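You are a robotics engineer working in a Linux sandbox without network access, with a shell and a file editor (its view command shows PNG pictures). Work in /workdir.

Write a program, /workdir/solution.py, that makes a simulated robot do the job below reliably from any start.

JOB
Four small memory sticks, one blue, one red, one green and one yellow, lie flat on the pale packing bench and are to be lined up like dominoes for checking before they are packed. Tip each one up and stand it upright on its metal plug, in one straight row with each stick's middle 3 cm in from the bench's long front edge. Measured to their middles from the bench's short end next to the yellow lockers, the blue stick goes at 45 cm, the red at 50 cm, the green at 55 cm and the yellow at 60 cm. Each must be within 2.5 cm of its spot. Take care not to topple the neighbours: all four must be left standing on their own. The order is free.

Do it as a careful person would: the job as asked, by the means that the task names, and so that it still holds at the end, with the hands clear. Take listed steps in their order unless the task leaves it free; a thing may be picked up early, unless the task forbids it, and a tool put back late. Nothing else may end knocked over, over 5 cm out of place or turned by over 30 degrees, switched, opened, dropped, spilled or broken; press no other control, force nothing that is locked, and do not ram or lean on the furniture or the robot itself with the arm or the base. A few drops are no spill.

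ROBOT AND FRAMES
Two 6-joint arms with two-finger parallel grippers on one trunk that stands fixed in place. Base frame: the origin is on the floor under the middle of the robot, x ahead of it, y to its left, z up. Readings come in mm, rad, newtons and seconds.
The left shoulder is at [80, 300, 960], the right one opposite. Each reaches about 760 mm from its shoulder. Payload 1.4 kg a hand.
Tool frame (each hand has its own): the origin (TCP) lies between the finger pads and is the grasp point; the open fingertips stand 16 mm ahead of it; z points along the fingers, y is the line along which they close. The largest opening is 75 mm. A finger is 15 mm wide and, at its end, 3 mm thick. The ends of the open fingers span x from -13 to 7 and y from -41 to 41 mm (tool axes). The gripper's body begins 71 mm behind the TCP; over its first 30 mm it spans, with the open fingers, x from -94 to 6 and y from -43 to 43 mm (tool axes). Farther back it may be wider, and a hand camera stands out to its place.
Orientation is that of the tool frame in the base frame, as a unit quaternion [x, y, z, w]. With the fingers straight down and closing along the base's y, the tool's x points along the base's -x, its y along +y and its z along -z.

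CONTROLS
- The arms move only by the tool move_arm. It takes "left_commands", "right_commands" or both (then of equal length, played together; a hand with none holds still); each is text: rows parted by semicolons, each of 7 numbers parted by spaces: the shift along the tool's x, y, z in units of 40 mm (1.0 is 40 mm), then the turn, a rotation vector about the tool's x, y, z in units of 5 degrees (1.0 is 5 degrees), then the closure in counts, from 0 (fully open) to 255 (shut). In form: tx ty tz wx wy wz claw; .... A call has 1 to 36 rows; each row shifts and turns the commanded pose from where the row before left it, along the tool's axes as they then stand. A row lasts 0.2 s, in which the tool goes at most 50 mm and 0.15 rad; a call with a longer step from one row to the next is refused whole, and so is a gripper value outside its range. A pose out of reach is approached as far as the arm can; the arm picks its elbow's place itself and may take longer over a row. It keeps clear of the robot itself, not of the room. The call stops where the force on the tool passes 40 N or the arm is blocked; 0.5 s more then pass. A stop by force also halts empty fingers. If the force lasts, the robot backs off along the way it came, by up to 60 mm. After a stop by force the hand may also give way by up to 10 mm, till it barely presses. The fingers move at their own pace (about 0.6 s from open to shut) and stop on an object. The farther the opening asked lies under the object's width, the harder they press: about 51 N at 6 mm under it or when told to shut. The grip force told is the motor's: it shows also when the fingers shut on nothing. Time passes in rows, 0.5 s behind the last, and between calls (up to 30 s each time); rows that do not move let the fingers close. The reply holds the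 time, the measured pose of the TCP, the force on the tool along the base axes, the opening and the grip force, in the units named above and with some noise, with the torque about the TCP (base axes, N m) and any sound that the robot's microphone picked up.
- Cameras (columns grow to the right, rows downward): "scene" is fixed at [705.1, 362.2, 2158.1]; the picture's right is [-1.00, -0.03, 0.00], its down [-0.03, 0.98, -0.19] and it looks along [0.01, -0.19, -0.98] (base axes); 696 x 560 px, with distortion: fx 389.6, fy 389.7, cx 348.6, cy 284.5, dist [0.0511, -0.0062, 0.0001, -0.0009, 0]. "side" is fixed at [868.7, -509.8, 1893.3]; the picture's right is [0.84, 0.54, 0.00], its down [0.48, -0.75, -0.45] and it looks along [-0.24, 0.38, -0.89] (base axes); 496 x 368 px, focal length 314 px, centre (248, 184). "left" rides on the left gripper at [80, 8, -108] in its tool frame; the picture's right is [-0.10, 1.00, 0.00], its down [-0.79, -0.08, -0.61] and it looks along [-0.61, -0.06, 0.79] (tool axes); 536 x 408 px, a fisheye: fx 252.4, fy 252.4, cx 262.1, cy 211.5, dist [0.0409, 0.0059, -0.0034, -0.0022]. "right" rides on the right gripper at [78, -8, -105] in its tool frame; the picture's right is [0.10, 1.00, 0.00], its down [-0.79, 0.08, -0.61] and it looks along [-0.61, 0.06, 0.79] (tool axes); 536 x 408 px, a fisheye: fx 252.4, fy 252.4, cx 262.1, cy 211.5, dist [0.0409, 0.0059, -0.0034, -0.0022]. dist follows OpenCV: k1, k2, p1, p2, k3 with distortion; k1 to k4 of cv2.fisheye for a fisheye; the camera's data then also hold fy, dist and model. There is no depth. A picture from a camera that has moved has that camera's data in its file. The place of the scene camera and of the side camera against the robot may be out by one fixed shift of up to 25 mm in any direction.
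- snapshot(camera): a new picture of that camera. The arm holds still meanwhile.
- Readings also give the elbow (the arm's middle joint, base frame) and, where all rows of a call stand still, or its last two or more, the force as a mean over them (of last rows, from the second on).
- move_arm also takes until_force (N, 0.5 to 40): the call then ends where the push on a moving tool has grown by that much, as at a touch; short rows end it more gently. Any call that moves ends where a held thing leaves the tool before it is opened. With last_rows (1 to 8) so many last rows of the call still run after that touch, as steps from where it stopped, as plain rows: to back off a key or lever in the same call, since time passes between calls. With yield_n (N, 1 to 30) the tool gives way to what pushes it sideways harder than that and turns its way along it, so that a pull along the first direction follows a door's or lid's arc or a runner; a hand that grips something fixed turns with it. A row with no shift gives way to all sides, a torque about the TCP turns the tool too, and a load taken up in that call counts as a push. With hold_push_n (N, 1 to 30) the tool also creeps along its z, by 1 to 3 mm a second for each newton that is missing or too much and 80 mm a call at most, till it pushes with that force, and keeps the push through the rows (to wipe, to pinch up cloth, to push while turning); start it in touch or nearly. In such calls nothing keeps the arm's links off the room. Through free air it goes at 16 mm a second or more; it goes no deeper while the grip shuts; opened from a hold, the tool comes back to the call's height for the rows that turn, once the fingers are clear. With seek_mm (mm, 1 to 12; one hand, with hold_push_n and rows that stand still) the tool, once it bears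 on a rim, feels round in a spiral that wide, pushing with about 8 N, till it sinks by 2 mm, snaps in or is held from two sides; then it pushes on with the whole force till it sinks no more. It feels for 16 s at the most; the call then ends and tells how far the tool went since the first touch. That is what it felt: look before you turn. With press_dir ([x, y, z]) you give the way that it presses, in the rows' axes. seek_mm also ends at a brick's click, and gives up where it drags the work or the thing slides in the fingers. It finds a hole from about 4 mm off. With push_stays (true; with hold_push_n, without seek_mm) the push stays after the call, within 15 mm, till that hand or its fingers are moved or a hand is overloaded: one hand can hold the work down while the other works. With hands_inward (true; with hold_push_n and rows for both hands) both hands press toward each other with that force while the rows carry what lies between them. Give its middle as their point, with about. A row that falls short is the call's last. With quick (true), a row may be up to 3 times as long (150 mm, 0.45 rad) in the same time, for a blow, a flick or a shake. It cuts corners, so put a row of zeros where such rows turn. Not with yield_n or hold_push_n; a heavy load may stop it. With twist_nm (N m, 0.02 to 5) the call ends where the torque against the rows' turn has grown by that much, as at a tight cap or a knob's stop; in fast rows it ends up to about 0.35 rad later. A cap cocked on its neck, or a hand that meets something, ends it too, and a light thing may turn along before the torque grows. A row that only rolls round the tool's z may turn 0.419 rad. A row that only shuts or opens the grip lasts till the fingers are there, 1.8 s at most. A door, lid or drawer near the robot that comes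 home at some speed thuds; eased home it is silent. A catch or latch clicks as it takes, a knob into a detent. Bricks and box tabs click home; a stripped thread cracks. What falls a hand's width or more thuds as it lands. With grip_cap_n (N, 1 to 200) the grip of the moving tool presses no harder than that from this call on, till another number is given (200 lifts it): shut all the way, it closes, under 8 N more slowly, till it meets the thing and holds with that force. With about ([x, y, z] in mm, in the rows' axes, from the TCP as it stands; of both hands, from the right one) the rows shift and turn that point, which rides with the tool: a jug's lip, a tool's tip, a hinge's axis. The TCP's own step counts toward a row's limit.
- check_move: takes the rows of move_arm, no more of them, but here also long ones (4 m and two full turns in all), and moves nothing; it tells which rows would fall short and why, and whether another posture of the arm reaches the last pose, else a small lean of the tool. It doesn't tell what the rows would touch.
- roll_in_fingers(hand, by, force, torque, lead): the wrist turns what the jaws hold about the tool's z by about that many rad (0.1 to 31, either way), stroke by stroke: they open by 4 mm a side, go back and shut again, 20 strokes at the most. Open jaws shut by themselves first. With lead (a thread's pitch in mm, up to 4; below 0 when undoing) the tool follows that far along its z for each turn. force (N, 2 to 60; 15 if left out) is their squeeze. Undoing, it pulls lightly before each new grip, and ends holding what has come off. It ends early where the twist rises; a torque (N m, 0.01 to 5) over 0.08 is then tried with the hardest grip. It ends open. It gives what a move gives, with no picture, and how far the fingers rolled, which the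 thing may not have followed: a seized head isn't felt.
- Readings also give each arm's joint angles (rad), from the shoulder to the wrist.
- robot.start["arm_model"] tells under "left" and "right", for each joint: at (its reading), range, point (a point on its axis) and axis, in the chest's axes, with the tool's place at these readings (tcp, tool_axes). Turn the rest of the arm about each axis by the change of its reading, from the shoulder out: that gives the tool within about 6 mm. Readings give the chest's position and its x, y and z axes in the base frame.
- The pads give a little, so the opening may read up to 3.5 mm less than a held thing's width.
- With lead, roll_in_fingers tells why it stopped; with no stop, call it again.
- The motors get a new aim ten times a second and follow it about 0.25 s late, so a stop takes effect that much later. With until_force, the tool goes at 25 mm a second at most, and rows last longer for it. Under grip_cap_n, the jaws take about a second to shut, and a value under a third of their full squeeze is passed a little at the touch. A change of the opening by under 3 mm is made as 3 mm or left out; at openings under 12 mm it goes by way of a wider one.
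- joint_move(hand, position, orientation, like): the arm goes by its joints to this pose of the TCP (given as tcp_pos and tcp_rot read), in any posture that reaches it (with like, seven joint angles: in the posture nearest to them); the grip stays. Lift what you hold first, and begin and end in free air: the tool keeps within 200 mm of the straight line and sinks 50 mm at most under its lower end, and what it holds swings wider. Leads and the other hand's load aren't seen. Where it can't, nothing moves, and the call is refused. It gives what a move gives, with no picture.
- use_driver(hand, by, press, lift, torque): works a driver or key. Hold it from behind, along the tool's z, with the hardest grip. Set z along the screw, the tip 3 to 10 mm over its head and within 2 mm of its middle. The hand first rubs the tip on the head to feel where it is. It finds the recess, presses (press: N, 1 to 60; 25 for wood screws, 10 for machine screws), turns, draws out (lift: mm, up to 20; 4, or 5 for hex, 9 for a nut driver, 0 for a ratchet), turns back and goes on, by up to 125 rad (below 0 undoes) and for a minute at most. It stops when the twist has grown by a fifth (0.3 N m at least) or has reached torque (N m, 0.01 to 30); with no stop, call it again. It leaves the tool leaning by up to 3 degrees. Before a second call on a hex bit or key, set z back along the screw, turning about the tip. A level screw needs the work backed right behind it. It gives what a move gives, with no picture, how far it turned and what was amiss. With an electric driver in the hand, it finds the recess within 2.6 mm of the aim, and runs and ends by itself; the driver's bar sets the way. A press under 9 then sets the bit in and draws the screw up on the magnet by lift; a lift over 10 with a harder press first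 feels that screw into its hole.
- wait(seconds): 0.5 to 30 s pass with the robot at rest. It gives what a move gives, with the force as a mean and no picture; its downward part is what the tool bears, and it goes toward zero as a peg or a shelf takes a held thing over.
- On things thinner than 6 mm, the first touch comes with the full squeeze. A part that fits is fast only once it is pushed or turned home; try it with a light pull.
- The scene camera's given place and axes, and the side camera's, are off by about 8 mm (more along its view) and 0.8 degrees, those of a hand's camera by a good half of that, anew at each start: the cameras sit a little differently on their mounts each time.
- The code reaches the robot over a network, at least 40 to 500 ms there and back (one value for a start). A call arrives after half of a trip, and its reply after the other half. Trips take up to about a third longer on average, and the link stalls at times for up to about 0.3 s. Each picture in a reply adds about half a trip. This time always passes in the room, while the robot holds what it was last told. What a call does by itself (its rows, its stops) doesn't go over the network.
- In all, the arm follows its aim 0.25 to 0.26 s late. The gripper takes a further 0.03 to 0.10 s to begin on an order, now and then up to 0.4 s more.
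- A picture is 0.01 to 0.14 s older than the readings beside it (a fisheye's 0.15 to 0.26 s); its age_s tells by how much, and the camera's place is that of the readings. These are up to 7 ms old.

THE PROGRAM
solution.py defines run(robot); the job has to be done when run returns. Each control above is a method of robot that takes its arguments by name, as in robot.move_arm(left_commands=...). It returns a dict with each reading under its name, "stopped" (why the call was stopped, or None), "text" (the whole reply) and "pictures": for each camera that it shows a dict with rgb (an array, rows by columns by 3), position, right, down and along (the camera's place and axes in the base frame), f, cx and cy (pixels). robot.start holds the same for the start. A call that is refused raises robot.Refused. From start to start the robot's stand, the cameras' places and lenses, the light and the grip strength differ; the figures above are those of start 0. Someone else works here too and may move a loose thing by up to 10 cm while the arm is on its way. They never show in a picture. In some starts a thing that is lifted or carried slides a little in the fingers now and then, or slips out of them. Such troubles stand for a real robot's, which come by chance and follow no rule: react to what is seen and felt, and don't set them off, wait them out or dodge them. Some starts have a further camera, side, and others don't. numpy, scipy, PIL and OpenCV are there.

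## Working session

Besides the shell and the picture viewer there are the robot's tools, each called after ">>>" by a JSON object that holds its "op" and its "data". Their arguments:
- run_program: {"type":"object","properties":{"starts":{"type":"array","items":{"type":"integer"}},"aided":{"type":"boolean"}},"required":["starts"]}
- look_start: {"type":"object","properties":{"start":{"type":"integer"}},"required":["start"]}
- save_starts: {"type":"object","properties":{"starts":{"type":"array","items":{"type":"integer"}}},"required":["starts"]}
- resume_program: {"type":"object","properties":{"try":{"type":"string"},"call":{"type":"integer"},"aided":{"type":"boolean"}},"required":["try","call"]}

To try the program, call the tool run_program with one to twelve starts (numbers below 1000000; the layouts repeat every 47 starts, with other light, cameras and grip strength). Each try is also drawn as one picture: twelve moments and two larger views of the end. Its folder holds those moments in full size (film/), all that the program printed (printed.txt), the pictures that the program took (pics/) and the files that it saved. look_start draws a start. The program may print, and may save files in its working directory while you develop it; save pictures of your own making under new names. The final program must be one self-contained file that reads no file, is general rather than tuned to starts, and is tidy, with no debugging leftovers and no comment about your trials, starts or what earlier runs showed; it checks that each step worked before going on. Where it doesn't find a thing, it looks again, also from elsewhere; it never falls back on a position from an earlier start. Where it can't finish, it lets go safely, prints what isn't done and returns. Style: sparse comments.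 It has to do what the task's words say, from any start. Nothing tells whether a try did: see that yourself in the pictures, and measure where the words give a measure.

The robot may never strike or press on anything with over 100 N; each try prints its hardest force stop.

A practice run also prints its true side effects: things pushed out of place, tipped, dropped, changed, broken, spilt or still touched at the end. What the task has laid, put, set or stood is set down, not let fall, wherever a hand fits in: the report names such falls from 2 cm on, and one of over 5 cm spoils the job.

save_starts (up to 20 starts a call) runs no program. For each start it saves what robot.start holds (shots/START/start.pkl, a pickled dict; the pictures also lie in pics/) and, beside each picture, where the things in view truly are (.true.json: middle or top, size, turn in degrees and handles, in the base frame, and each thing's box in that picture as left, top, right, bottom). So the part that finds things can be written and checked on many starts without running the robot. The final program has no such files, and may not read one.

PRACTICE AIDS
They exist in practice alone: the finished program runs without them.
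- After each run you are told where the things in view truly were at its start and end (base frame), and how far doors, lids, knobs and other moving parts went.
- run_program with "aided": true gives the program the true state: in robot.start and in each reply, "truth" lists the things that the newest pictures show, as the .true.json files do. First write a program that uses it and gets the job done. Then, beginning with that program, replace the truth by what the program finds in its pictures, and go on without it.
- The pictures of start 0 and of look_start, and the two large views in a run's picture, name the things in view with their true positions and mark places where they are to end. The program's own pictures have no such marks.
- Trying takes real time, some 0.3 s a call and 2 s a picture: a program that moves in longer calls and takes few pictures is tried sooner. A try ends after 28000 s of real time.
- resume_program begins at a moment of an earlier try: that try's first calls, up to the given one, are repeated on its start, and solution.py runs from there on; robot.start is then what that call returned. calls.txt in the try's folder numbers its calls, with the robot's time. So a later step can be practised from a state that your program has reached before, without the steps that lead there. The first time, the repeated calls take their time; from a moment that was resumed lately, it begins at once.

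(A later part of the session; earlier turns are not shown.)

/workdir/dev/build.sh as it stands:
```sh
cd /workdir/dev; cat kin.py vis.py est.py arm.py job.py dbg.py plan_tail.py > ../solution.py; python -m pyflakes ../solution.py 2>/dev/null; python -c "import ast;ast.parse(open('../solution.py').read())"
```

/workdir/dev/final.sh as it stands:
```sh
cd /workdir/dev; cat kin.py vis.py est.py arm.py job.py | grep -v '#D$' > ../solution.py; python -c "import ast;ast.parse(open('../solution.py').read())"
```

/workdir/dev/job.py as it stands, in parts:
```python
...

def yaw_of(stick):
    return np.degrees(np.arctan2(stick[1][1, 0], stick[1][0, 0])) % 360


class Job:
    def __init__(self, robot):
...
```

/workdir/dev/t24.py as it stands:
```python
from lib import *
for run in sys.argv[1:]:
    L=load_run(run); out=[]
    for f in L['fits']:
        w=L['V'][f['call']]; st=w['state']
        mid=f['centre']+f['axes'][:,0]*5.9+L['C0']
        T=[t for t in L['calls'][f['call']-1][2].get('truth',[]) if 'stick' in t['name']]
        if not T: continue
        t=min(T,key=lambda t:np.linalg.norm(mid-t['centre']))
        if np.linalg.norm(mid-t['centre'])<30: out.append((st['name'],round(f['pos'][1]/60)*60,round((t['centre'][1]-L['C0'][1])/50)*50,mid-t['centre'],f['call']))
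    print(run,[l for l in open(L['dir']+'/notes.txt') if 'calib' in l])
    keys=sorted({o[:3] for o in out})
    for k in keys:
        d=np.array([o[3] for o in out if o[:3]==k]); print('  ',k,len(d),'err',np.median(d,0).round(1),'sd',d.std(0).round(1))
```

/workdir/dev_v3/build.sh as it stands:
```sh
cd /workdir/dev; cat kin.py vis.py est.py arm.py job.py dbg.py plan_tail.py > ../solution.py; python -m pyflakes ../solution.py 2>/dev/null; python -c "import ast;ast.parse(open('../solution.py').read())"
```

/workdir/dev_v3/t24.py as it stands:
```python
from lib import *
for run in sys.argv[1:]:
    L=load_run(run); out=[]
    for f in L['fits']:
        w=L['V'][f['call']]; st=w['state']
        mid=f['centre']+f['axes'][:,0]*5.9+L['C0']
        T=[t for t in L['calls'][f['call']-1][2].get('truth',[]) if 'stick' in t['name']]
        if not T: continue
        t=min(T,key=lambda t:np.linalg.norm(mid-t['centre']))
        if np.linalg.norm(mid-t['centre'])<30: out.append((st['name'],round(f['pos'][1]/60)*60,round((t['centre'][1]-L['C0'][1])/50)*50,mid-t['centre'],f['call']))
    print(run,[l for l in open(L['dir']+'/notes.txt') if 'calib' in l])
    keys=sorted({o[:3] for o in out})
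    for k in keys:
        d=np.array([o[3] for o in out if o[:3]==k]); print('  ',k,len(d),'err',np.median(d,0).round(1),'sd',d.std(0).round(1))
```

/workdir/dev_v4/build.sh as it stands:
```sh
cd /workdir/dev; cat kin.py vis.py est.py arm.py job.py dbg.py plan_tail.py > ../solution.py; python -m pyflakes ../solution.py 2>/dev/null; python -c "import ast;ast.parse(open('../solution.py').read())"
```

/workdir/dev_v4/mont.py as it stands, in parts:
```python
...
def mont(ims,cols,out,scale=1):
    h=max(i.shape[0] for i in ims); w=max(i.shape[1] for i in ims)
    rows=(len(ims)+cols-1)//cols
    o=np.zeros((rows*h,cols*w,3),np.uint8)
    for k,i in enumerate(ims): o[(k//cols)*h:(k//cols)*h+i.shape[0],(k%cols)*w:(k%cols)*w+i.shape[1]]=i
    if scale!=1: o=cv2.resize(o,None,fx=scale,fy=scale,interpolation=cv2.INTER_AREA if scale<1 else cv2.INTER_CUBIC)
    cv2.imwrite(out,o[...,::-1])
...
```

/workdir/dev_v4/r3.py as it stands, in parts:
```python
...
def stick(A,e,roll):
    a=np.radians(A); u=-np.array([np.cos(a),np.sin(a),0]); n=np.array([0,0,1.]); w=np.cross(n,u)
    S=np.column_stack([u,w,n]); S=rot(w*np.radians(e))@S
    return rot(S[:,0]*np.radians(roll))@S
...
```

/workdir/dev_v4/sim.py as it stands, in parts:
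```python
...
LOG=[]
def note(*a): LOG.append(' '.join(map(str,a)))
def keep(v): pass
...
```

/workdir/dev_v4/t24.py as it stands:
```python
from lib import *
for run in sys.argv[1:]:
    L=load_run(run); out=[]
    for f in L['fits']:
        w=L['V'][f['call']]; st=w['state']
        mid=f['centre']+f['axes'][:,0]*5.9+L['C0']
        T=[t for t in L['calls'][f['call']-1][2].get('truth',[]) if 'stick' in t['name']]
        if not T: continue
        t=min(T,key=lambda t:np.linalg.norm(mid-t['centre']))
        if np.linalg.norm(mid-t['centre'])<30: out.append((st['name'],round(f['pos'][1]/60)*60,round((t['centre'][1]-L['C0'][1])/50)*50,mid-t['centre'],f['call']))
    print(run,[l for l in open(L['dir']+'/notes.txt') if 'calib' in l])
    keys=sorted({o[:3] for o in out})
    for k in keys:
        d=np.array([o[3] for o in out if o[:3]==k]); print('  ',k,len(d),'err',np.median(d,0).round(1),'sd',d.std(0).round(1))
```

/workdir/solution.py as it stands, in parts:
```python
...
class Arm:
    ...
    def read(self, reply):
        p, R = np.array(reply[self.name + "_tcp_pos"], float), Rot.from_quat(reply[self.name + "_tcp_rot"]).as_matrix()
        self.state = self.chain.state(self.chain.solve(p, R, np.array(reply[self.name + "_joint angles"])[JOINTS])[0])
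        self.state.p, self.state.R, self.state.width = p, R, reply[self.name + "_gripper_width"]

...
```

```bash
cd /workdir/dev; python - <<'EOF'
s=open('job.py').read()
y='''def yaw_of(stick):
    return np.degrees(np.arctan2(stick[1][1, 0], stick[1][0, 0])) % 360


'''
assert y in s
open('job.py','w').write(s.replace(y,''))
for f,anchor in (('dbg.py','def note('),('lib.py','def note('),('sim.py','def note(')):
    t=open(f).read(); open(f,'w').write(t.replace(anchor,y.rstrip()+'\n'+anchor,1))
EOF
sh final.sh; cp ../solution.py ../solution_final1.py; md5sum ../solution.py; cp -r /workdir/dev /workdir/dev_v5
```

```text
8dd623d573a32363b04aea2cea2d9854  ../solution.py
```

>>> {"op": "run_program", "data": {"starts": [50,51,52,103,104,129,777,1000,2021,31415,271828,999983]}}

```text
start 50: the program ran to its end; ended at 323 s after 248 calls; force stops 0; side effects: none; picture: runs/018_start50/film.png
truly, at the start (base frame, mm): yellow memory stick middle [534.0, -151.0, 914.0], turned 110.0 degrees; packing bench top top [780.0, 200.0, 910.0], turned 90.0 degrees; green memory stick middle [534.0, -201.0, 914.0], turned 110.0 degrees; red memory stick middle [534.0, -251.0, 914.0], turned 110.0 degrees; blue memory stick middle [534.0, -301.0, 914.0], turned 110.0 degrees; marker pen middle [600.0, 450.0, 919.0], turned 90.0 degrees; packing list middle [650.0, 650.0, 910.0], its own corners [[761.0, 585.0, 910.0], [748.0, 733.0, 910.0], [539.0, 715.0, 911.0], [552.0, 567.0, 911.0]], 100% lying open
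truly, at the end (base frame, mm): yellow memory stick middle [511.0, 198.0, 936.0], turned 179.0 degrees; packing bench top top [780.0, 200.0, 910.0], turned 90.0 degrees; green memory stick middle [510.0, 147.0, 936.0], turned 180.0 degrees; red memory stick middle [511.0, 97.0, 936.0], turned 180.0 degrees; blue memory stick middle [511.0, 47.0, 936.0], turned 180.0 degrees; marker pen middle [600.0, 450.0, 919.0], turned 90.0 degrees
truly, parts that move: kit cabinet axle bearing drawer slides from 0 (shut) to 156 (open) mm: 0 at the start, 0 to 0 on the way, 0 at the end

start 51: the program ran to its end; ended at 308 s after 234 calls; force stops 0; side effects: none; picture: runs/018_start51/film.png
truly, at the start (base frame, mm): yellow memory stick middle [584.0, -101.0, 914.0], turned 110.0 degrees; packing bench top top [830.0, 250.0, 910.0], turned 90.0 degrees; green memory stick middle [584.0, -151.0, 914.0], turned 110.0 degrees; red memory stick middle [584.0, -201.0, 914.0], turned 110.0 degrees; blue memory stick middle [584.0, -251.0, 914.0], turned 110.0 degrees; marker pen middle [650.0, 500.0, 919.0], turned 90.0 degrees
truly, at the end (base frame, mm): yellow memory stick middle [561.0, 246.0, 936.0], turned 180.0 degrees; packing bench top top [830.0, 250.0, 910.0], turned 90.0 degrees; green memory stick middle [560.0, 196.0, 936.0], turned 180.0 degrees; red memory stick middle [561.0, 145.0, 936.0], turned -180.0 degrees; blue memory stick middle [562.0, 94.0, 936.0], turned -180.0 degrees; marker pen middle [650.0, 500.0, 919.0], turned 90.0 degrees

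start 52: the program ran to its end; ended at 550 s after 363 calls; force stops 0; side effects: none; picture: runs/018_start52/film.png
truly, at the start (base frame, mm): yellow memory stick middle [534.0, -101.0, 914.0], turned 110.0 degrees; packing bench top top [780.0, 250.0, 910.0], turned 90.0 degrees; green memory stick middle [534.0, -151.0, 914.0], turned 110.0 degrees; red memory stick middle [534.0, -201.0, 914.0], turned 110.0 degrees; blue memory stick middle [534.0, -251.0, 914.0], turned 110.0 degrees; marker pen middle [600.0, 500.0, 919.0], turned 90.0 degrees
truly, at the end (base frame, mm): yellow memory stick middle [544.0, -25.0, 914.0], turned 139.0 degrees; packing bench top top [780.0, 250.0, 910.0], turned 90.0 degrees; green memory stick middle [552.0, -18.0, 923.0], turned 142.0 degrees; red memory stick middle [562.0, -10.0, 932.0], turned 136.0 degrees; blue memory stick middle [548.0, -23.0, 941.0], turned 136.0 degrees; tape dispenser middle [900.0, 180.0, 946.0], turned -110.0 degrees; marker pen middle [600.0, 500.0, 919.0], turned 90.0 degrees
the left hand does not see the yellow stick
the left hand does not see the yellow stick
the left hand does not see the yellow stick
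the left hand does not see the yellow stick
the left hand does not see the yellow stick
the left hand does not see the yellow stick
the left hand does not see the yellow stick
the left hand does not see the yellow stick
the left hand does not see the green stick
the left hand does not see the green stick
the left hand does not see the green stick
the left hand does not see the green stick
the left hand does not see the green stick
the left hand does not see the green stick
the left hand does not see the green stick
the left hand does not see the green stick
the left hand does not see the red stick
the left hand does not see the red stick
the left hand does not see the red stick
the left hand does not see the red stick
the left hand does not see the red stick
the left hand does not see the red stick
the left hand does not see the red stick
the left hand does not see the red stick
the left hand does not see the blue stick
the left hand does not see the blue stick
the left hand does not see the blue stick
the left hand does not see the blue stick
the left hand does not see the blue stick
the left hand does not see the blue stick
the left hand does not see the blue stick
the left hand does not see the blue stick
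Not done: the yellow stick does not stand on its spot.
Not done: the green stick does not stand on its spot.
Not done: the red stick does not stand on its spot.
Not done: the blue stick does not stand on its spot.

start 103: the program ran to its end; ended at 350 s after 265 calls; force stops 0; side effects: none; picture: runs/018_start103/film.png
truly, at the start (base frame, mm): yellow memory stick middle [534.0, -151.0, 914.0], turned 110.0 degrees; packing bench top top [780.0, 200.0, 910.0], turned 90.0 degrees; green memory stick middle [534.0, -201.0, 914.0], turned 110.0 degrees; red memory stick middle [534.0, -251.0, 914.0], turned 110.0 degrees; blue memory stick middle [534.0, -301.0, 914.0], turned 110.0 degrees; marker pen middle [600.0, 450.0, 919.0], turned 90.0 degrees; packing list middle [650.0, 650.0, 910.0], its own corners [[761.0, 585.0, 910.0], [748.0, 733.0, 910.0], [539.0, 715.0, 911.0], [552.0, 567.0, 911.0]], 100% lying open
truly, at the end (base frame, mm): yellow memory stick middle [513.0, 196.0, 936.0], turned -180.0 degrees; packing bench top top [780.0, 200.0, 910.0], turned 90.0 degrees; green memory stick middle [510.0, 145.0, 936.0], turned -180.0 degrees; red memory stick middle [512.0, 95.0, 936.0], turned -180.0 degrees; blue memory stick middle [512.0, 45.0, 936.0], turned -180.0 degrees; marker pen middle [600.0, 450.0, 919.0], turned 90.0 degrees

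start 104: the program ran to its end; ended at 711 s after 479 calls; force stops 2, the hardest at 57 N; side effects: none; picture: runs/018_start104/film.png
truly, at the start (base frame, mm): yellow memory stick middle [584.0, -101.0, 914.0], turned 110.0 degrees; packing bench top top [830.0, 250.0, 910.0], turned 90.0 degrees; green memory stick middle [584.0, -151.0, 914.0], turned 110.0 degrees; red memory stick middle [584.0, -201.0, 914.0], turned 110.0 degrees; blue memory stick middle [584.0, -251.0, 914.0], turned 110.0 degrees; marker pen middle [650.0, 500.0, 919.0], turned 90.0 degrees
truly, at the end (base frame, mm): yellow memory stick middle [560.0, 247.0, 936.0], turned -180.0 degrees; packing bench top top [830.0, 250.0, 910.0], turned 90.0 degrees; green memory stick middle [559.0, 196.0, 936.0], turned -180.0 degrees; red memory stick middle [568.0, 149.0, 936.0], turned -178.0 degrees; blue memory stick middle [565.0, 101.0, 936.0], turned -177.0 degrees; marker pen middle [650.0, 500.0, 919.0], turned 90.0 degrees
truly, parts that move: kit cabinet axle bearing drawer slides from 0 (shut) to 156 (open) mm: 0 at the start, 0 to 0 on the way, 0 at the end; kit cabinet cap drawer slides from 0 (shut) to 156 (open) mm: 0 at the start, 0 to 0 on the way, 0 at the end
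the left arm was held up (stopped in row 4 (left hand): the force on the tool passed its limit at 40 N (the readings are from after the stop); the commanded pose is now the measured one)
the green stick did not stay standing
the left arm was held up (stopped in row 3 (left hand): the force on the tool passed its limit at 57 N (the readings are from after the stop); the commanded pose is now the measured one)

start 129: the program ran to its end; ended at 340 s after 272 calls; force stops 0; side effects: none; picture: runs/018_start129/film.png
truly, at the start (base frame, mm): yellow memory stick middle [534.0, -101.0, 914.0], turned 110.0 degrees; packing bench top top [780.0, 250.0, 910.0], turned 90.0 degrees; green memory stick middle [534.0, -151.0, 914.0], turned 110.0 degrees; red memory stick middle [534.0, -201.0, 914.0], turned 110.0 degrees; blue memory stick middle [534.0, -251.0, 914.0], turned 110.0 degrees; marker pen middle [600.0, 500.0, 919.0], turned 90.0 degrees
truly, at the end (base frame, mm): yellow memory stick middle [509.0, 246.0, 936.0], turned -180.0 degrees; packing bench top top [780.0, 250.0, 910.0], turned 90.0 degrees; green memory stick middle [510.0, 195.0, 936.0], turned 180.0 degrees; red memory stick middle [511.0, 146.0, 936.0], turned 180.0 degrees; blue memory stick middle [511.0, 97.0, 936.0], turned -180.0 degrees; marker pen middle [600.0, 500.0, 919.0], turned 90.0 degrees

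start 777: the program ran to its end; ended at 360 s after 249 calls; force stops 0; side effects: none; picture: runs/018_start777/film.png
truly, at the start (base frame, mm): yellow memory stick middle [584.0, -101.0, 914.0], turned 110.0 degrees; packing bench top top [830.0, 250.0, 910.0], turned 90.0 degrees; green memory stick middle [584.0, -151.0, 914.0], turned 110.0 degrees; red memory stick middle [584.0, -201.0, 914.0], turned 110.0 degrees; blue memory stick middle [584.0, -251.0, 914.0], turned 110.0 degrees; marker pen middle [650.0, 500.0, 919.0], turned 90.0 degrees
truly, at the end (base frame, mm): yellow memory stick middle [560.0, 246.0, 936.0], turned 180.0 degrees; packing bench top top [830.0, 250.0, 910.0], turned 90.0 degrees; green memory stick middle [558.0, 196.0, 936.0], turned -180.0 degrees; red memory stick middle [561.0, 145.0, 936.0], turned 180.0 degrees; blue memory stick middle [561.0, 95.0, 936.0], turned -180.0 degrees; marker pen middle [650.0, 500.0, 919.0], turned 90.0 degrees

start 1000: the program ran to its end; ended at 347 s after 225 calls; force stops 0; side effects: none; picture: runs/018_start1000/film.png
truly, at the start (base frame, mm): yellow memory stick middle [584.0, -101.0, 914.0], turned 110.0 degrees; packing bench top top [830.0, 250.0, 910.0], turned 90.0 degrees; green memory stick middle [584.0, -151.0, 914.0], turned 110.0 degrees; red memory stick middle [584.0, -201.0, 914.0], turned 110.0 degrees; blue memory stick middle [584.0, -251.0, 914.0], turned 110.0 degrees; marker pen middle [650.0, 500.0, 919.0], turned 90.0 degrees
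truly, at the end (base frame, mm): yellow memory stick middle [556.0, 245.0, 936.0], turned 180.0 degrees; packing bench top top [830.0, 250.0, 910.0], turned 90.0 degrees; green memory stick middle [558.0, 193.0, 936.0], turned 179.0 degrees; red memory stick middle [559.0, 142.0, 936.0], turned 180.0 degrees; blue memory stick middle [560.0, 90.0, 936.0], turned 180.0 degrees; marker pen middle [650.0, 500.0, 919.0], turned 90.0 degrees
truly, parts that move: kit cabinet axle bearing drawer slides from 0 (shut) to 156 (open) mm: 0 at the start, 0 to 0 on the way, 0 at the end; kit cabinet cap drawer slides from 0 (shut) to 156 (open) mm: 0 at the start, 0 to 0 on the way, 0 at the end

start 2021: the program ran to its end; ended at 404 s after 269 calls; force stops 0; side effects: none; picture: runs/018_start2021/film.png
truly, at the start (base frame, mm): yellow memory stick middle [534.0, -151.0, 914.0], turned 110.0 degrees; packing bench top top [780.0, 200.0, 910.0], turned 90.0 degrees; green memory stick middle [534.0, -201.0, 914.0], turned 110.0 degrees; red memory stick middle [534.0, -251.0, 914.0], turned 110.0 degrees; blue memory stick middle [534.0, -301.0, 914.0], turned 110.0 degrees; marker pen middle [600.0, 450.0, 919.0], turned 90.0 degrees; packing list middle [650.0, 650.0, 910.0], its own corners [[761.0, 585.0, 910.0], [748.0, 733.0, 910.0], [539.0, 715.0, 911.0], [552.0, 567.0, 911.0]], 100% lying open
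truly, at the end (base frame, mm): yellow memory stick middle [511.0, 202.0, 936.0], turned -180.0 degrees; packing bench top top [780.0, 200.0, 910.0], turned 90.0 degrees; green memory stick middle [511.0, 153.0, 936.0], turned 180.0 degrees; red memory stick middle [511.0, 102.0, 936.0], turned 179.0 degrees; blue memory stick middle [513.0, 52.0, 936.0], turned 180.0 degrees; marker pen middle [600.0, 450.0, 919.0], turned 90.0 degrees

start 31415: the program ran to its end; ended at 311 s after 246 calls; force stops 0; side effects: none; picture: runs/018_start31415/film.png
truly, at the start (base frame, mm): yellow memory stick middle [584.0, -101.0, 914.0], turned 110.0 degrees; packing bench top top [830.0, 250.0, 910.0], turned 90.0 degrees; green memory stick middle [584.0, -151.0, 914.0], turned 110.0 degrees; red memory stick middle [584.0, -201.0, 914.0], turned 110.0 degrees; blue memory stick middle [584.0, -251.0, 914.0], turned 110.0 degrees; marker pen middle [650.0, 500.0, 919.0], turned 90.0 degrees
truly, at the end (base frame, mm): yellow memory stick middle [559.0, 247.0, 936.0], turned -180.0 degrees; packing bench top top [830.0, 250.0, 910.0], turned 90.0 degrees; green memory stick middle [559.0, 196.0, 936.0], turned 180.0 degrees; red memory stick middle [561.0, 146.0, 936.0], turned 180.0 degrees; blue memory stick middle [559.0, 96.0, 936.0], turned -180.0 degrees; marker pen middle [650.0, 500.0, 919.0], turned 90.0 degrees

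start 271828: the program ran to its end; ended at 326 s after 247 calls; force stops 0; side effects: none; picture: runs/018_start271828/film.png
truly, at the start (base frame, mm): yellow memory stick middle [584.0, -101.0, 914.0], turned 110.0 degrees; packing bench top top [830.0, 250.0, 910.0], turned 90.0 degrees; green memory stick middle [584.0, -151.0, 914.0], turned 110.0 degrees; red memory stick middle [584.0, -201.0, 914.0], turned 110.0 degrees; blue memory stick middle [584.0, -251.0, 914.0], turned 110.0 degrees; marker pen middle [650.0, 500.0, 919.0], turned 90.0 degrees
truly, at the end (base frame, mm): yellow memory stick middle [561.0, 247.0, 936.0], turned -180.0 degrees; packing bench top top [830.0, 250.0, 910.0], turned 90.0 degrees; green memory stick middle [562.0, 194.0, 936.0], turned -180.0 degrees; red memory stick middle [561.0, 143.0, 936.0], turned -180.0 degrees; blue memory stick middle [563.0, 93.0, 936.0], turned -180.0 degrees; marker pen middle [650.0, 500.0, 919.0], turned 90.0 degrees

start 999983: the program ran to its end; ended at 414 s after 233 calls; force stops 0; side effects: none; picture: runs/018_start999983/film.png
truly, at the start (base frame, mm): yellow memory stick middle [534.0, -101.0, 914.0], turned 110.0 degrees; packing bench top top [780.0, 250.0, 910.0], turned 90.0 degrees; green memory stick middle [534.0, -151.0, 914.0], turned 110.0 degrees; red memory stick middle [534.0, -201.0, 914.0], turned 110.0 degrees; blue memory stick middle [534.0, -251.0, 914.0], turned 110.0 degrees; marker pen middle [600.0, 500.0, 919.0], turned 90.0 degrees
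truly, at the end (base frame, mm): yellow memory stick middle [510.0, 248.0, 936.0], turned 180.0 degrees; packing bench top top [780.0, 250.0, 910.0], turned 90.0 degrees; green memory stick middle [512.0, 196.0, 936.0], turned 180.0 degrees; red memory stick middle [512.0, 145.0, 936.0], turned 180.0 degrees; blue memory stick middle [513.0, 96.0, 936.0], turned 180.0 degrees; marker pen middle [600.0, 500.0, 919.0], turned 90.0 degrees
```

```bash
cd /workdir/runs; ls 018_start52 018_start52/pics | head -70; head -c 2500 018_start52/calls.txt; echo; cat 018_start104/printed.txt; grep -n -i "stop" 018_start104/calls.txt | cut -c1-300
```

```text
018_start52:
calls.txt
film
film.png
pics
printed.txt
solution.py

018_start52/pics:
000_left.json
000_left.png
000_right.json
000_right.png
000_scene.json
000_scene.png
000_side.json
000_side.png
006_right.json
006_right.png
009_right.json
009_right.png
014_left.json
014_left.png
017_left.json
017_left.png
020_left.json
020_left.png
022_left.json
022_left.png
024_left.json
024_left.png
027_right.json
027_right.png
030_right.json
030_right.png
034_right.json
034_right.png
036_right.json
036_right.png
039_right.json
039_right.png
044_right.json
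044_right.png
047_left.json
047_left.png
049_left.json
049_left.png
051_left.json
051_left.png
058_right.json
058_right.png
060_left.json
060_left.png
066_right.json
066_right.png
069_right.json
069_right.png
071_left.json
071_left.png
079_right.json
079_right.png
081_left.json
081_left.png
087_right.json
087_right.png
090_right.json
090_right.png
092_left.json
092_left.png
098_right.json
1 3.8 s move_arm
2 7.7 s move_arm
3 9.4 s move_arm
4 11.8 s wait
5 12.2 s snapshot
6 15.6 s move_arm
7 16.0 s snapshot
8 18.8 s move_arm
9 21.3 s move_arm
10 23.7 s wait
11 24.1 s snapshot
12 28.3 s move_arm
13 28.8 s snapshot
14 33.8 s move_arm
15 34.2 s snapshot
16 35.7 s wait
17 36.1 s snapshot
18 37.7 s wait
19 38.0 s snapshot
20 41.2 s move_arm
21 41.6 s snapshot
22 44.3 s move_arm
23 45.7 s move_arm
24 46.1 s snapshot
25 48.3 s move_arm
26 49.9 s move_arm
27 50.3 s snapshot
28 52.7 s move_arm
29 53.1 s snapshot
30 54.9 s move_arm
31 55.3 s snapshot
32 57.2 s move_arm
33 58.9 s move_arm
34 62.1 s move_arm
35 62.5 s snapshot
36 68.3 s move_arm
37 68.7 s snapshot
38 70.2 s wait
39 70.6 s snapshot
40 72.2 s wait
41 72.6 s snapshot
42 74.8 s wait
43 76.0 s move_arm
44 78.4 s move_arm
45 80.4 s move_arm
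46 80.8 s snapshot
47 82.5 s move_arm
48 82.9 s snapshot
49 85.1 s wait
50 86.4 s move_arm
51 88.7 s move_arm
52 90.7 s move_arm
53 91.1 s snapshot
54 92.7 s wait
55 93.0 s snapshot
56 95.2 s move_arm
57 95.6 s snapshot
58 97.7 s wait
59 99.1 s move_arm
60 101.3 s move_arm
61 103.2 s move_arm
62 104.7 s move_arm
63 105.1 s snapshot
64 106.8 s move_arm
65 107.2 s snapshot
66 109.3 s wait
67 110.6 s move_arm
68 112.9 s move_arm
69 114.9 s move_arm
70 115.3 s snapshot
71 116.8 s wait
72 117.2 s snapshot
73 119.4 s move_arm
74 119.7 s snapshot
75 121.9 s wait
76 123.2 s move_arm
77 125.5 s move_arm
78 127.5 s move_arm
79 128.0 s snapshot
80 129.7 s move_arm
81 130.1 s snapshot
82 132.3 s wait
83 133.7 s move_arm
84 136.0 s move_arm
85 138.0 s move_arm
86 138.3 s snapshot
87 140.5 s move_arm
88 140.9 s snapshot
89 143.1 s wait
90 144.4 s move_arm
91 146.6 s move_arm
92 148.6 s move_arm
93 150.0 s move_arm
94 150.4 s snapshot
95 152.2 s move_arm
96 152.5 s snapshot
97 154.7 s wait
98 156.0 s move_arm
99 158.3 s move_arm
100 160.0 s move_arm
101 161.5 s move_arm
102 163.0 s move_arm
103 164.5 s move_arm
104 166.0 s move_arm
105 167.4 s move_arm
106 168.9 s move_arm
107 170.4 s move_arm
108 172.9 s move_arm
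109 175.7 s move_arm
110 176.1 s snapshot
111 178.8 s move_arm
112 179.2 s snapshot
113 181.0 s move_arm
114 181.4 s snapshot
115 183.7 s move_arm
116 185.5 s move_arm
117 188.6 s move_arm
118 188.9 s snapshot
119 191.1 s move_arm
120 191.4 s snapshot
121 193.6 s wait
122 194.9 s move_arm
123 197.2 s move_arm
124 199.1 s move_arm
125 199.5 s snapshot
126 201.1 s wait
127 201.5 s snapshot
128 203.3 s move_arm
129 203.7 s snapshot
130 205.8 s wait
131 207.2 s move
the left arm was held up (stopped in row 4 (left hand): the force on the tool passed its limit at 40 N (the readings are from after the stop); the commanded pose is now the measured one)
the green stick did not stay standing
the left arm was held up (stopped in row 3 (left hand): the force on the tool passed its limit at 57 N (the readings are from after the stop); the commanded pose is now the measured one)
```

View /workdir/runs/018_start52/film.png

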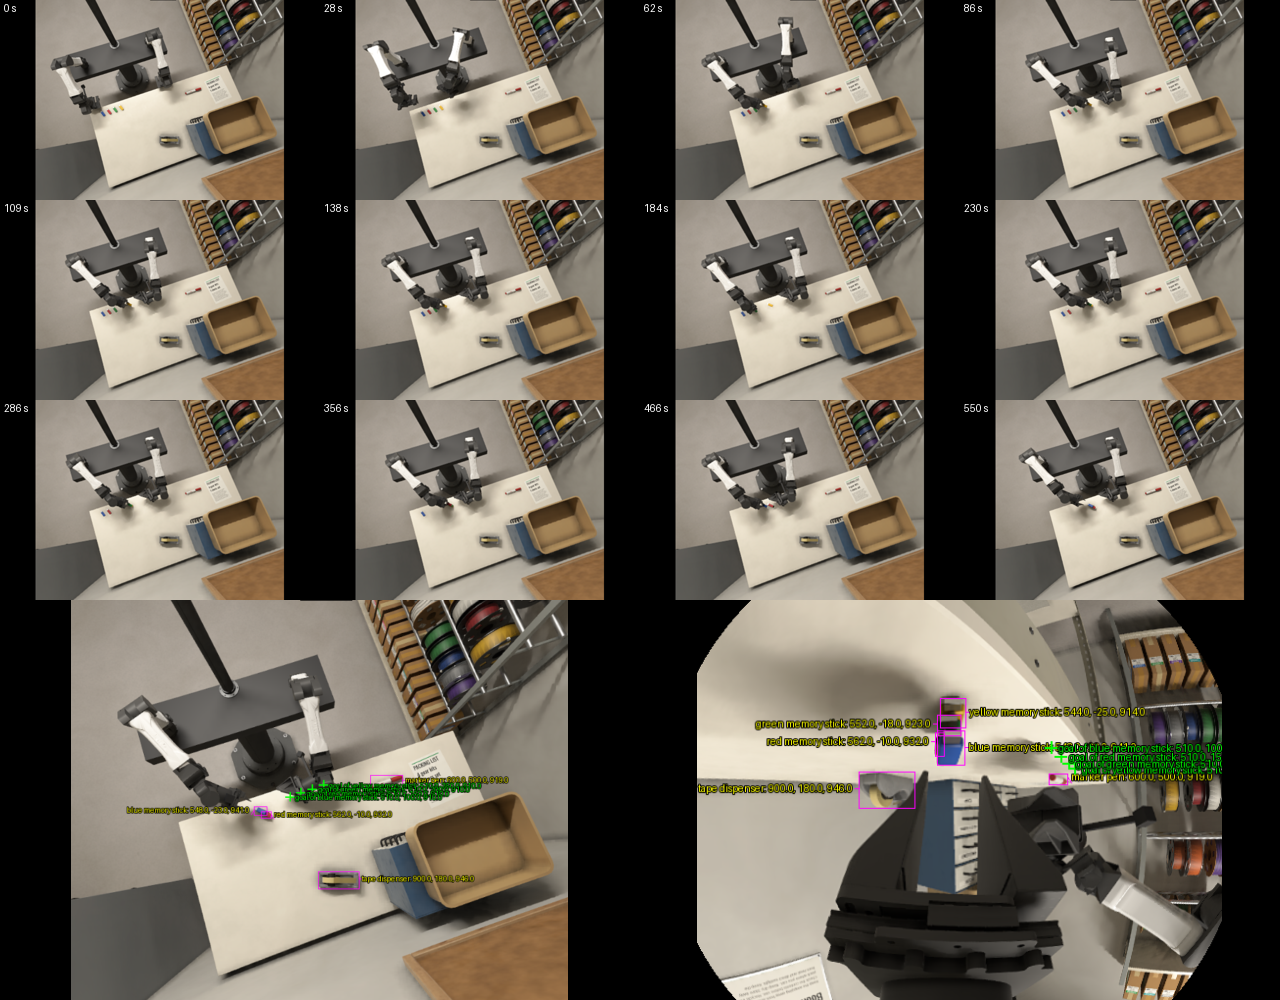

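```bash
cd /workdir/dev; sh build.sh; python - <<'EOF'
from lib import *
d='/workdir/runs/018_start52/pics/'
mont([cv2.imread(d+f+'.png')[...,::-1] for f in ('014_left','017_left','020_left','022_left','024_left','047_left','049_left','051_left','060_left')],3,'../m1.png')
EOF
```

```text
(no output)
```

View /workdir/m1.png

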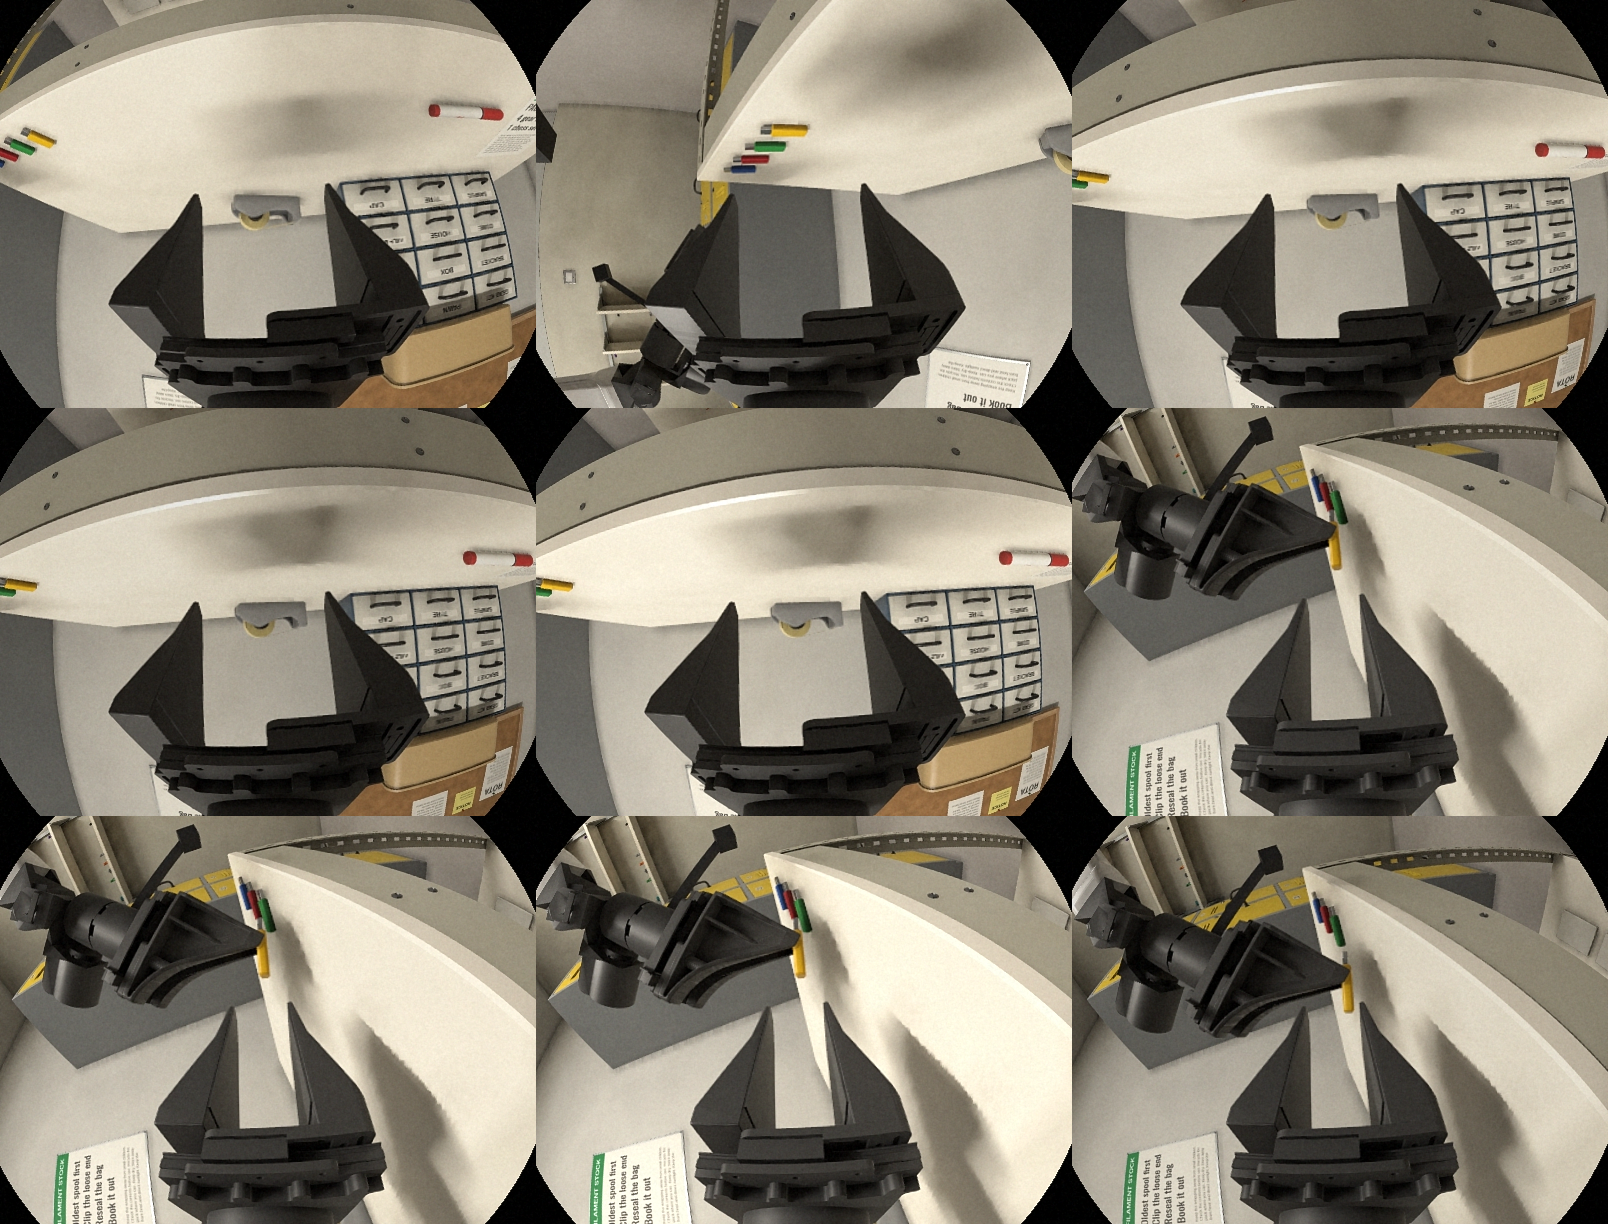

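>>> {"op": "run_program", "data": {"starts": [52,104], "aided": true}}

```text
start 52: the program ran to its end; ended at 538 s after 354 calls; force stops 0; side effects: none; picture: runs/019_start52/film.png
truly, at the start (base frame, mm): yellow memory stick middle [534.0, -101.0, 914.0], turned 110.0 degrees; packing bench top top [780.0, 250.0, 910.0], turned 90.0 degrees; green memory stick middle [534.0, -151.0, 914.0], turned 110.0 degrees; red memory stick middle [534.0, -201.0, 914.0], turned 110.0 degrees; blue memory stick middle [534.0, -251.0, 914.0], turned 110.0 degrees; marker pen middle [600.0, 500.0, 919.0], turned 90.0 degrees
truly, at the end (base frame, mm): yellow memory stick middle [571.0, -2.0, 916.0], turned 147.0 degrees; packing bench top top [780.0, 250.0, 910.0], turned 90.0 degrees; green memory stick middle [562.0, -28.0, 920.0], turned 145.0 degrees; red memory stick middle [536.0, -60.0, 918.0], turned 140.0 degrees; blue memory stick middle [526.0, -9.0, 914.0], turned -37.0 degrees; tape dispenser middle [900.0, 180.0, 946.0], turned -110.0 degrees; marker pen middle [600.0, 500.0, 919.0], turned 90.0 degrees
the left hand does not see the yellow stick
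the left hand does not see the yellow stick
the left hand does not see the yellow stick
the left hand does not see the yellow stick
the left hand does not see the yellow stick
the left hand does not see the yellow stick
the left hand does not see the yellow stick
the left hand does not see the yellow stick
the left hand does not see the green stick
the left hand does not see the green stick
the left hand does not see the green stick
the left hand does not see the green stick
the left hand does not see the green stick
the left hand does not see the green stick
the left hand does not see the green stick
the left hand does not see the green stick
the left hand does not see the red stick
the left hand does not see the red stick
the left hand does not see the red stick
the left hand does not see the red stick
the left hand does not see the red stick
the left hand does not see the red stick
the left hand does not see the red stick
the left hand does not see the red stick
the left hand does not see the blue stick
the left hand does not see the blue stick
the left hand does not see the blue stick
the left hand does not see the blue stick
the left hand does not see the blue stick
the left hand does not see the blue stick
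the left hand does not see the blue stick
the left hand does not see the blue stick
Not done: the yellow stick does not stand on its spot.
Not done: the green stick does not stand on its spot.
Not done: the red stick does not stand on its spot.
Not done: the blue stick does not stand on its spot.

start 104: the program ran to its end; ended at 584 s after 388 calls; force stops 2, the hardest at 40 N; side effects: none; picture: runs/019_start104/film.png
truly, at the start (base frame, mm): yellow memory stick middle [584.0, -101.0, 914.0], turned 110.0 degrees; packing bench top top [830.0, 250.0, 910.0], turned 90.0 degrees; green memory stick middle [584.0, -151.0, 914.0], turned 110.0 degrees; red memory stick middle [584.0, -201.0, 914.0], turned 110.0 degrees; blue memory stick middle [584.0, -251.0, 914.0], turned 110.0 degrees; marker pen middle [650.0, 500.0, 919.0], turned 90.0 degrees
truly, at the end (base frame, mm): yellow memory stick middle [560.0, 244.0, 936.0], turned 180.0 degrees; packing bench top top [830.0, 250.0, 910.0], turned 90.0 degrees; green memory stick middle [562.0, 194.0, 936.0], turned 179.0 degrees; red memory stick middle [563.0, 148.0, 936.0], turned -179.0 degrees; blue memory stick middle [566.0, 100.0, 936.0], turned -178.0 degrees; marker pen middle [650.0, 500.0, 919.0], turned 90.0 degrees
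120 STOPPED stopped in row 3 (left hand): the force on the tool passed its limit at 40 N (the readings are from after the stop); the commanded pose is now the measured one
the left arm was held up (stopped in row 3 (left hand): the force on the tool passed its limit at 40 N (the readings are from after the stop); the commanded pose is now the measured one)
236 STOPPED stopped in row 3 (left hand): the force on the tool passed its limit at 40 N (the readings are from after the stop); the commanded pose is now the measured one
the left arm was held up (stopped in row 3 (left hand): the force on the tool passed its limit at 40 N (the readings are from after the stop); the commanded pose is now the measured one)
```

```bash
cd /workdir/dev; head -95 ../runs/019_start52/notes.txt | cut -c1-200; tail -2 ../runs/019_start52/notes.txt; python t24.py 019_start52
```

```text
1    right go [ 395.6 -301.4 1070.3] miss [-0.9 -0.7  0.9] [-0.2 -0.1 -0.2] tries -1
2    left go [ 397.1  299.4 1070.9] miss [-0.2 -0.   0.9] [-0.4 -0.   0. ] tries -1
3    right go [ 424.9 -241.6 1067.5] miss [-0.7 -0.2 -2.8] [-0.2  0.4 -0.2] tries -1
5   yellow rests 2 [ 538.5 -103.7    6.5] yaw 199.7
5   green rests 2 [ 539.5 -152.1    5.8] yaw 200.1
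5   red rests 2 [ 542.5 -200.7    3.5] yaw 199.9
5   blue rests 2 [ 542.4 -250.2    3.7] yaw 200.1
5   yellow rests 2 [ 55.6 248.1   6.5] yaw 199.7
5   green rests 2 [ 56.6 199.7   5.8] yaw 200.1
5   red rests 2 [ 59.5 151.1   3.5] yaw 199.9
5   blue rests 2 [ 59.4 101.6   3.7] yaw 200.1
6    right go [ 28.1 169.2  93.1] miss [-1.9 -0.8 -1.8] [ 0.1  0.2 -0.2] tries -1
7   look right rims [True, True] moved [-2.6  0.1  0.1]
7   yellow rests 2 [ 59.3 251.2   4.8] yaw 199.8
7   green rests 2 [ 59.4 201.5   5. ] yaw 200.0
7   red rests 2 [ 60.3 151.9   4.3] yaw 199.9
7   blue rests 2 [ 59.8 102.1   4.6] yaw 199.9
8    right go [-20.8  78.8 109.8] miss [-0.8 -1.2 -0.3] [-0.1 -0.1  0.1] tries -1
8   travel left way 0 needed 15
9    left go [ -1.5 561.  157.6] miss [-1.5  1.  -2.4] [-0.1  0.6 -0.1] tries -1
11   look left rims [True, False] moved [0.1 0.  0.1]
11   travel left way 0 needed 15
12    left go [ 11.1 350.4 129.8] miss [ 1.1  0.5 -0.2] [-0.1 -0.1  0.1] tries -1
13   look left rims [True, False] moved [-18.4 -20.1   3.1]
13   yellow rests 2 [ 60.3 268.8   5.3] yaw 200.6
13   green rests 2 [ 60.8 218.1   5.1] yaw 200.3
13   red rests 2 [ 61.5 166.5   4.2] yaw 200.1
13   blue rests 2 [ 62.1 114.3   3.9] yaw 199.1
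13   travel left way 0 needed 15
14    left go [ 29.1 520.1  69.3] miss [-0.9  0.1 -0.7] [-0.2  0.1 -0.3] tries -1
15   look left rims [True, False] moved [ 4.6 -6.4  2.7]
15 == yellow ['yellow', 'green', 'red', 'blue']
15   travel right way 0 needed 15
16    right go [ 14.4 232.6  60.3] miss [-0.6 -1.  -1.7] [-0.1  0.1 -0. ] tries -1
17   look right rims [True, True] moved [-0.8  0.1  0.1]
17   yellow rests 2 [ 60.8 253.5   4.4] yaw 199.9
17   grasp off [-28.3   0.2 -40.9]
18    right go [ 39.8 242.1  32.9] miss [-0.2 -0.4 -0.7] [-0.3  0.3 -0.3] tries 0
19   look right rims [True, True] moved [-0.5  0.4 -0.4]
19   yellow rests 2 [ 60.3 252.1   4.8] yaw 199.9
19   grasp off [ -6.5  -1.6 -14.6]
20    right go [ 43.8 246.6  17.7] miss [-0.9  0.1 -0.2] [-0.2  0.3 -0. ] tries 0
21   look right rims [True, True] moved [0.1 0.  0.1]
21   yellow rests 2 [ 59.  252.8   4.8] yaw 200.0
21   grasp off [ 0.3 -0.6  0.2]
22   width 17.1 held [-7.   0.  19.6]
23    right go [ 45.1 247.9  38.7] miss [ 0.3  0.1 -0.9] [-0.   0.1  0. ] tries -1
23 == yellow ['yellow', 'green', 'red', 'blue']
23   meeting [ 60 290  38] [-0.7 -0.7 -0.3] ease 12.4
23   travel right way 0 needed 15
24    right go [ 47.5 275.1  44. ] miss [-0.3 -0.1 -1.9] [-0.2 -0.2 -0.1] tries 0
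25   look right rims [True, False] moved [-0.4  0.   0. ]
25   travel left way 0 needed 9
26    left go [ 63.1 353.8  57.9] miss [ 0.5 -0.5  2.5] [-0.3 -0.3  0.2] tries -1
27   look left rims [True, False] moved [13.6  3.4  2.8]
27   yellow near: None [None, 0.95]
27 TROUBLE the left hand does not see the yellow stick
27 == yellow ['yellow', 'green', 'red', 'blue']
30    left go [ 79.5 424.1  70.6] miss [ 0.4  0.4 -2.5] [-0.1  0.   0.2] tries -1
30 == yellow ['yellow', 'green', 'red', 'blue']
30   meeting [ 60 330  38] [-0.7 -0.7 -0.3] ease 12.4
30   travel right way 0 needed 15
31    right go [ 47.9 315.1  43.8] miss [ 0.2 -0.1 -2.1] [-0.4  0.2  0.3] tries 0
32   look right rims [True, False] moved [ 0.7 -0.2 -0.1]
32   travel left way 0 needed 15
33    left go [ 64.3 393.8  52.7] miss [-0.2  1.  -2.1] [-0.1 -0.   0.3] tries -1
34    moving [-0.3 -0.8  0.1]
36   look left rims [True, False] moved [ 0.3 -0.   0.6]
36   yellow near: None [None]
36 TROUBLE the left hand does not see the yellow stick
36 == yellow ['yellow', 'green', 'red', 'blue']
39    left go [ 58.6 440.8  65.1] miss [ 0.5 -0.7 -1.8] [-0.1  0.3  0. ] tries -1
39 == yellow ['yellow', 'green', 'red', 'blue']
39   meeting [ 60 290  38] [-0.7 -0.7 -0.3] ease 12.4
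39   travel right way 0 needed 15
40    right go [ 48.5 275.7  45. ] miss [ 0.8  0.5 -0.8] [-0.1 -0.2 -0.1] tries 0
41   look right rims [True, False] moved [-0.1  0.1  0. ]
41   travel left way 0 needed 15
42    left go [ 63.3 353.9  57.6] miss [-1.2  0.2  0.8] [-0.   0.2 -0.2] tries -1
43   look left rims [True, False] moved [0.3 0.1 0.1]
43   yellow near: None [0.83, 0.95]
43 TROUBLE the left hand does not see the yellow stick
43 == yellow ['yellow', 'green', 'red', 'blue']
46    left go [ 58.5 402.   70.1] miss [ 0.6  0.4 -1.7] [ 0.3 -0.1  0.2] tries -1
46 == yellow ['yellow', 'green', 'red', 'blue']
46   meeting [ 60 330  38] [-0.7 -0.7 -0.3] ease 12.4
46   travel right way 0 needed 15
48    right go [ 47.  314.4  43.3] miss [-0.7 -0.8 -2.5] [-0.3  0.   0. ] tries 1
49   look right rims [True, False] moved [ 0.1  0.  -0. ]
49   travel left way 0 needed 15
50    left go [ 63.4 392.9  52.2] miss [ 0.2  0.5 -2.6] [0.  0.2 0.1] tries -1
51   look left rims [True, False] moved [0.3 0.  0.1]
51   yellow near: None [0.76]
51 TROUBLE the left hand does not see the yellow stick
51 == yellow ['yellow', 'green', 'red', 'blue']
354 calib [ 0.3  0.1 -0.1 -1.  -0.7  3.3] [-3.1  0.1 -0.7] [-486.3  345.9 -909.3] res [0.5 1.  1.7 2.2] drag [ -5.1 -12.1 -10.   -3.3 -10.   -6.    2.5  12.4   6.    7.5   2.9   3.2]
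354 calib [ 0.3 -0.8 -1.   1.2  0.1 -2.3] [ 27.   14.7 -34.1] [-443.7  351.  -927.1] res [ 0.3  0.8  1.6 17.9] drag [ -0.6 -13.1  -9.7  -5.   -6.5  -0.8   5.5  17.2   5.7   1.    8.6   1.1]
019_start52 ['354 calib [ 0.3  0.1 -0.1 -1.  -0.7  3.3] [-3.1  0.1 -0.7] [-486.3  345.9 -909.3] res [0.5 1.  1.7 2.2] drag [ -5.1 -12.1 -10.   -3.3 -10.   -6.    2.5  12.4   6.    7.5   2.9   3.2]\n', '354 calib [ 0.3 -0.8 -1.   1.2  0.1 -2.3] [ 27.   14.7 -34.1] [-443.7  351.  -927.1] res [ 0.3  0.8  1.6 17.9] drag [ -0.6 -13.1  -9.7  -5.   -6.5  -0.8   5.5  17.2   5.7   1.    8.6   1.1]\n']
   ('left', 480, 300) 18 err [-0.1  3.2  1.4] sd [1.1 2.4 2.8]
   ('left', 540, 300) 16 err [-0.8  4.5  1.8] sd [3.  4.5 0.9]
   ('right', 60, 100) 3 err [ 0.9  3.9 -0.6] sd [0.1 1.3 0.3]
   ('right', 60, 150) 1 err [ 0.7  0.7 -0.4] sd [0. 0. 0.]
   ('right', 120, 100) 2 err [0.1 0.9 0.2] sd [0.2 0.3 0.5]
   ('right', 120, 150) 4 err [ 0.7  2.3 -0.3] sd [0.3 1.7 0.3]
   ('right', 120, 200) 5 err [-0.2  0.5  0.7] sd [1.3 1.7 0.6]
   ('right', 120, 250) 2 err [-2.1 -1.3  1.7] sd [1.8 1.6 0.8]
   ('right', 180, 250) 3 err [0.7 1.8 0.8] sd [0.8 0.5 0.2]
```

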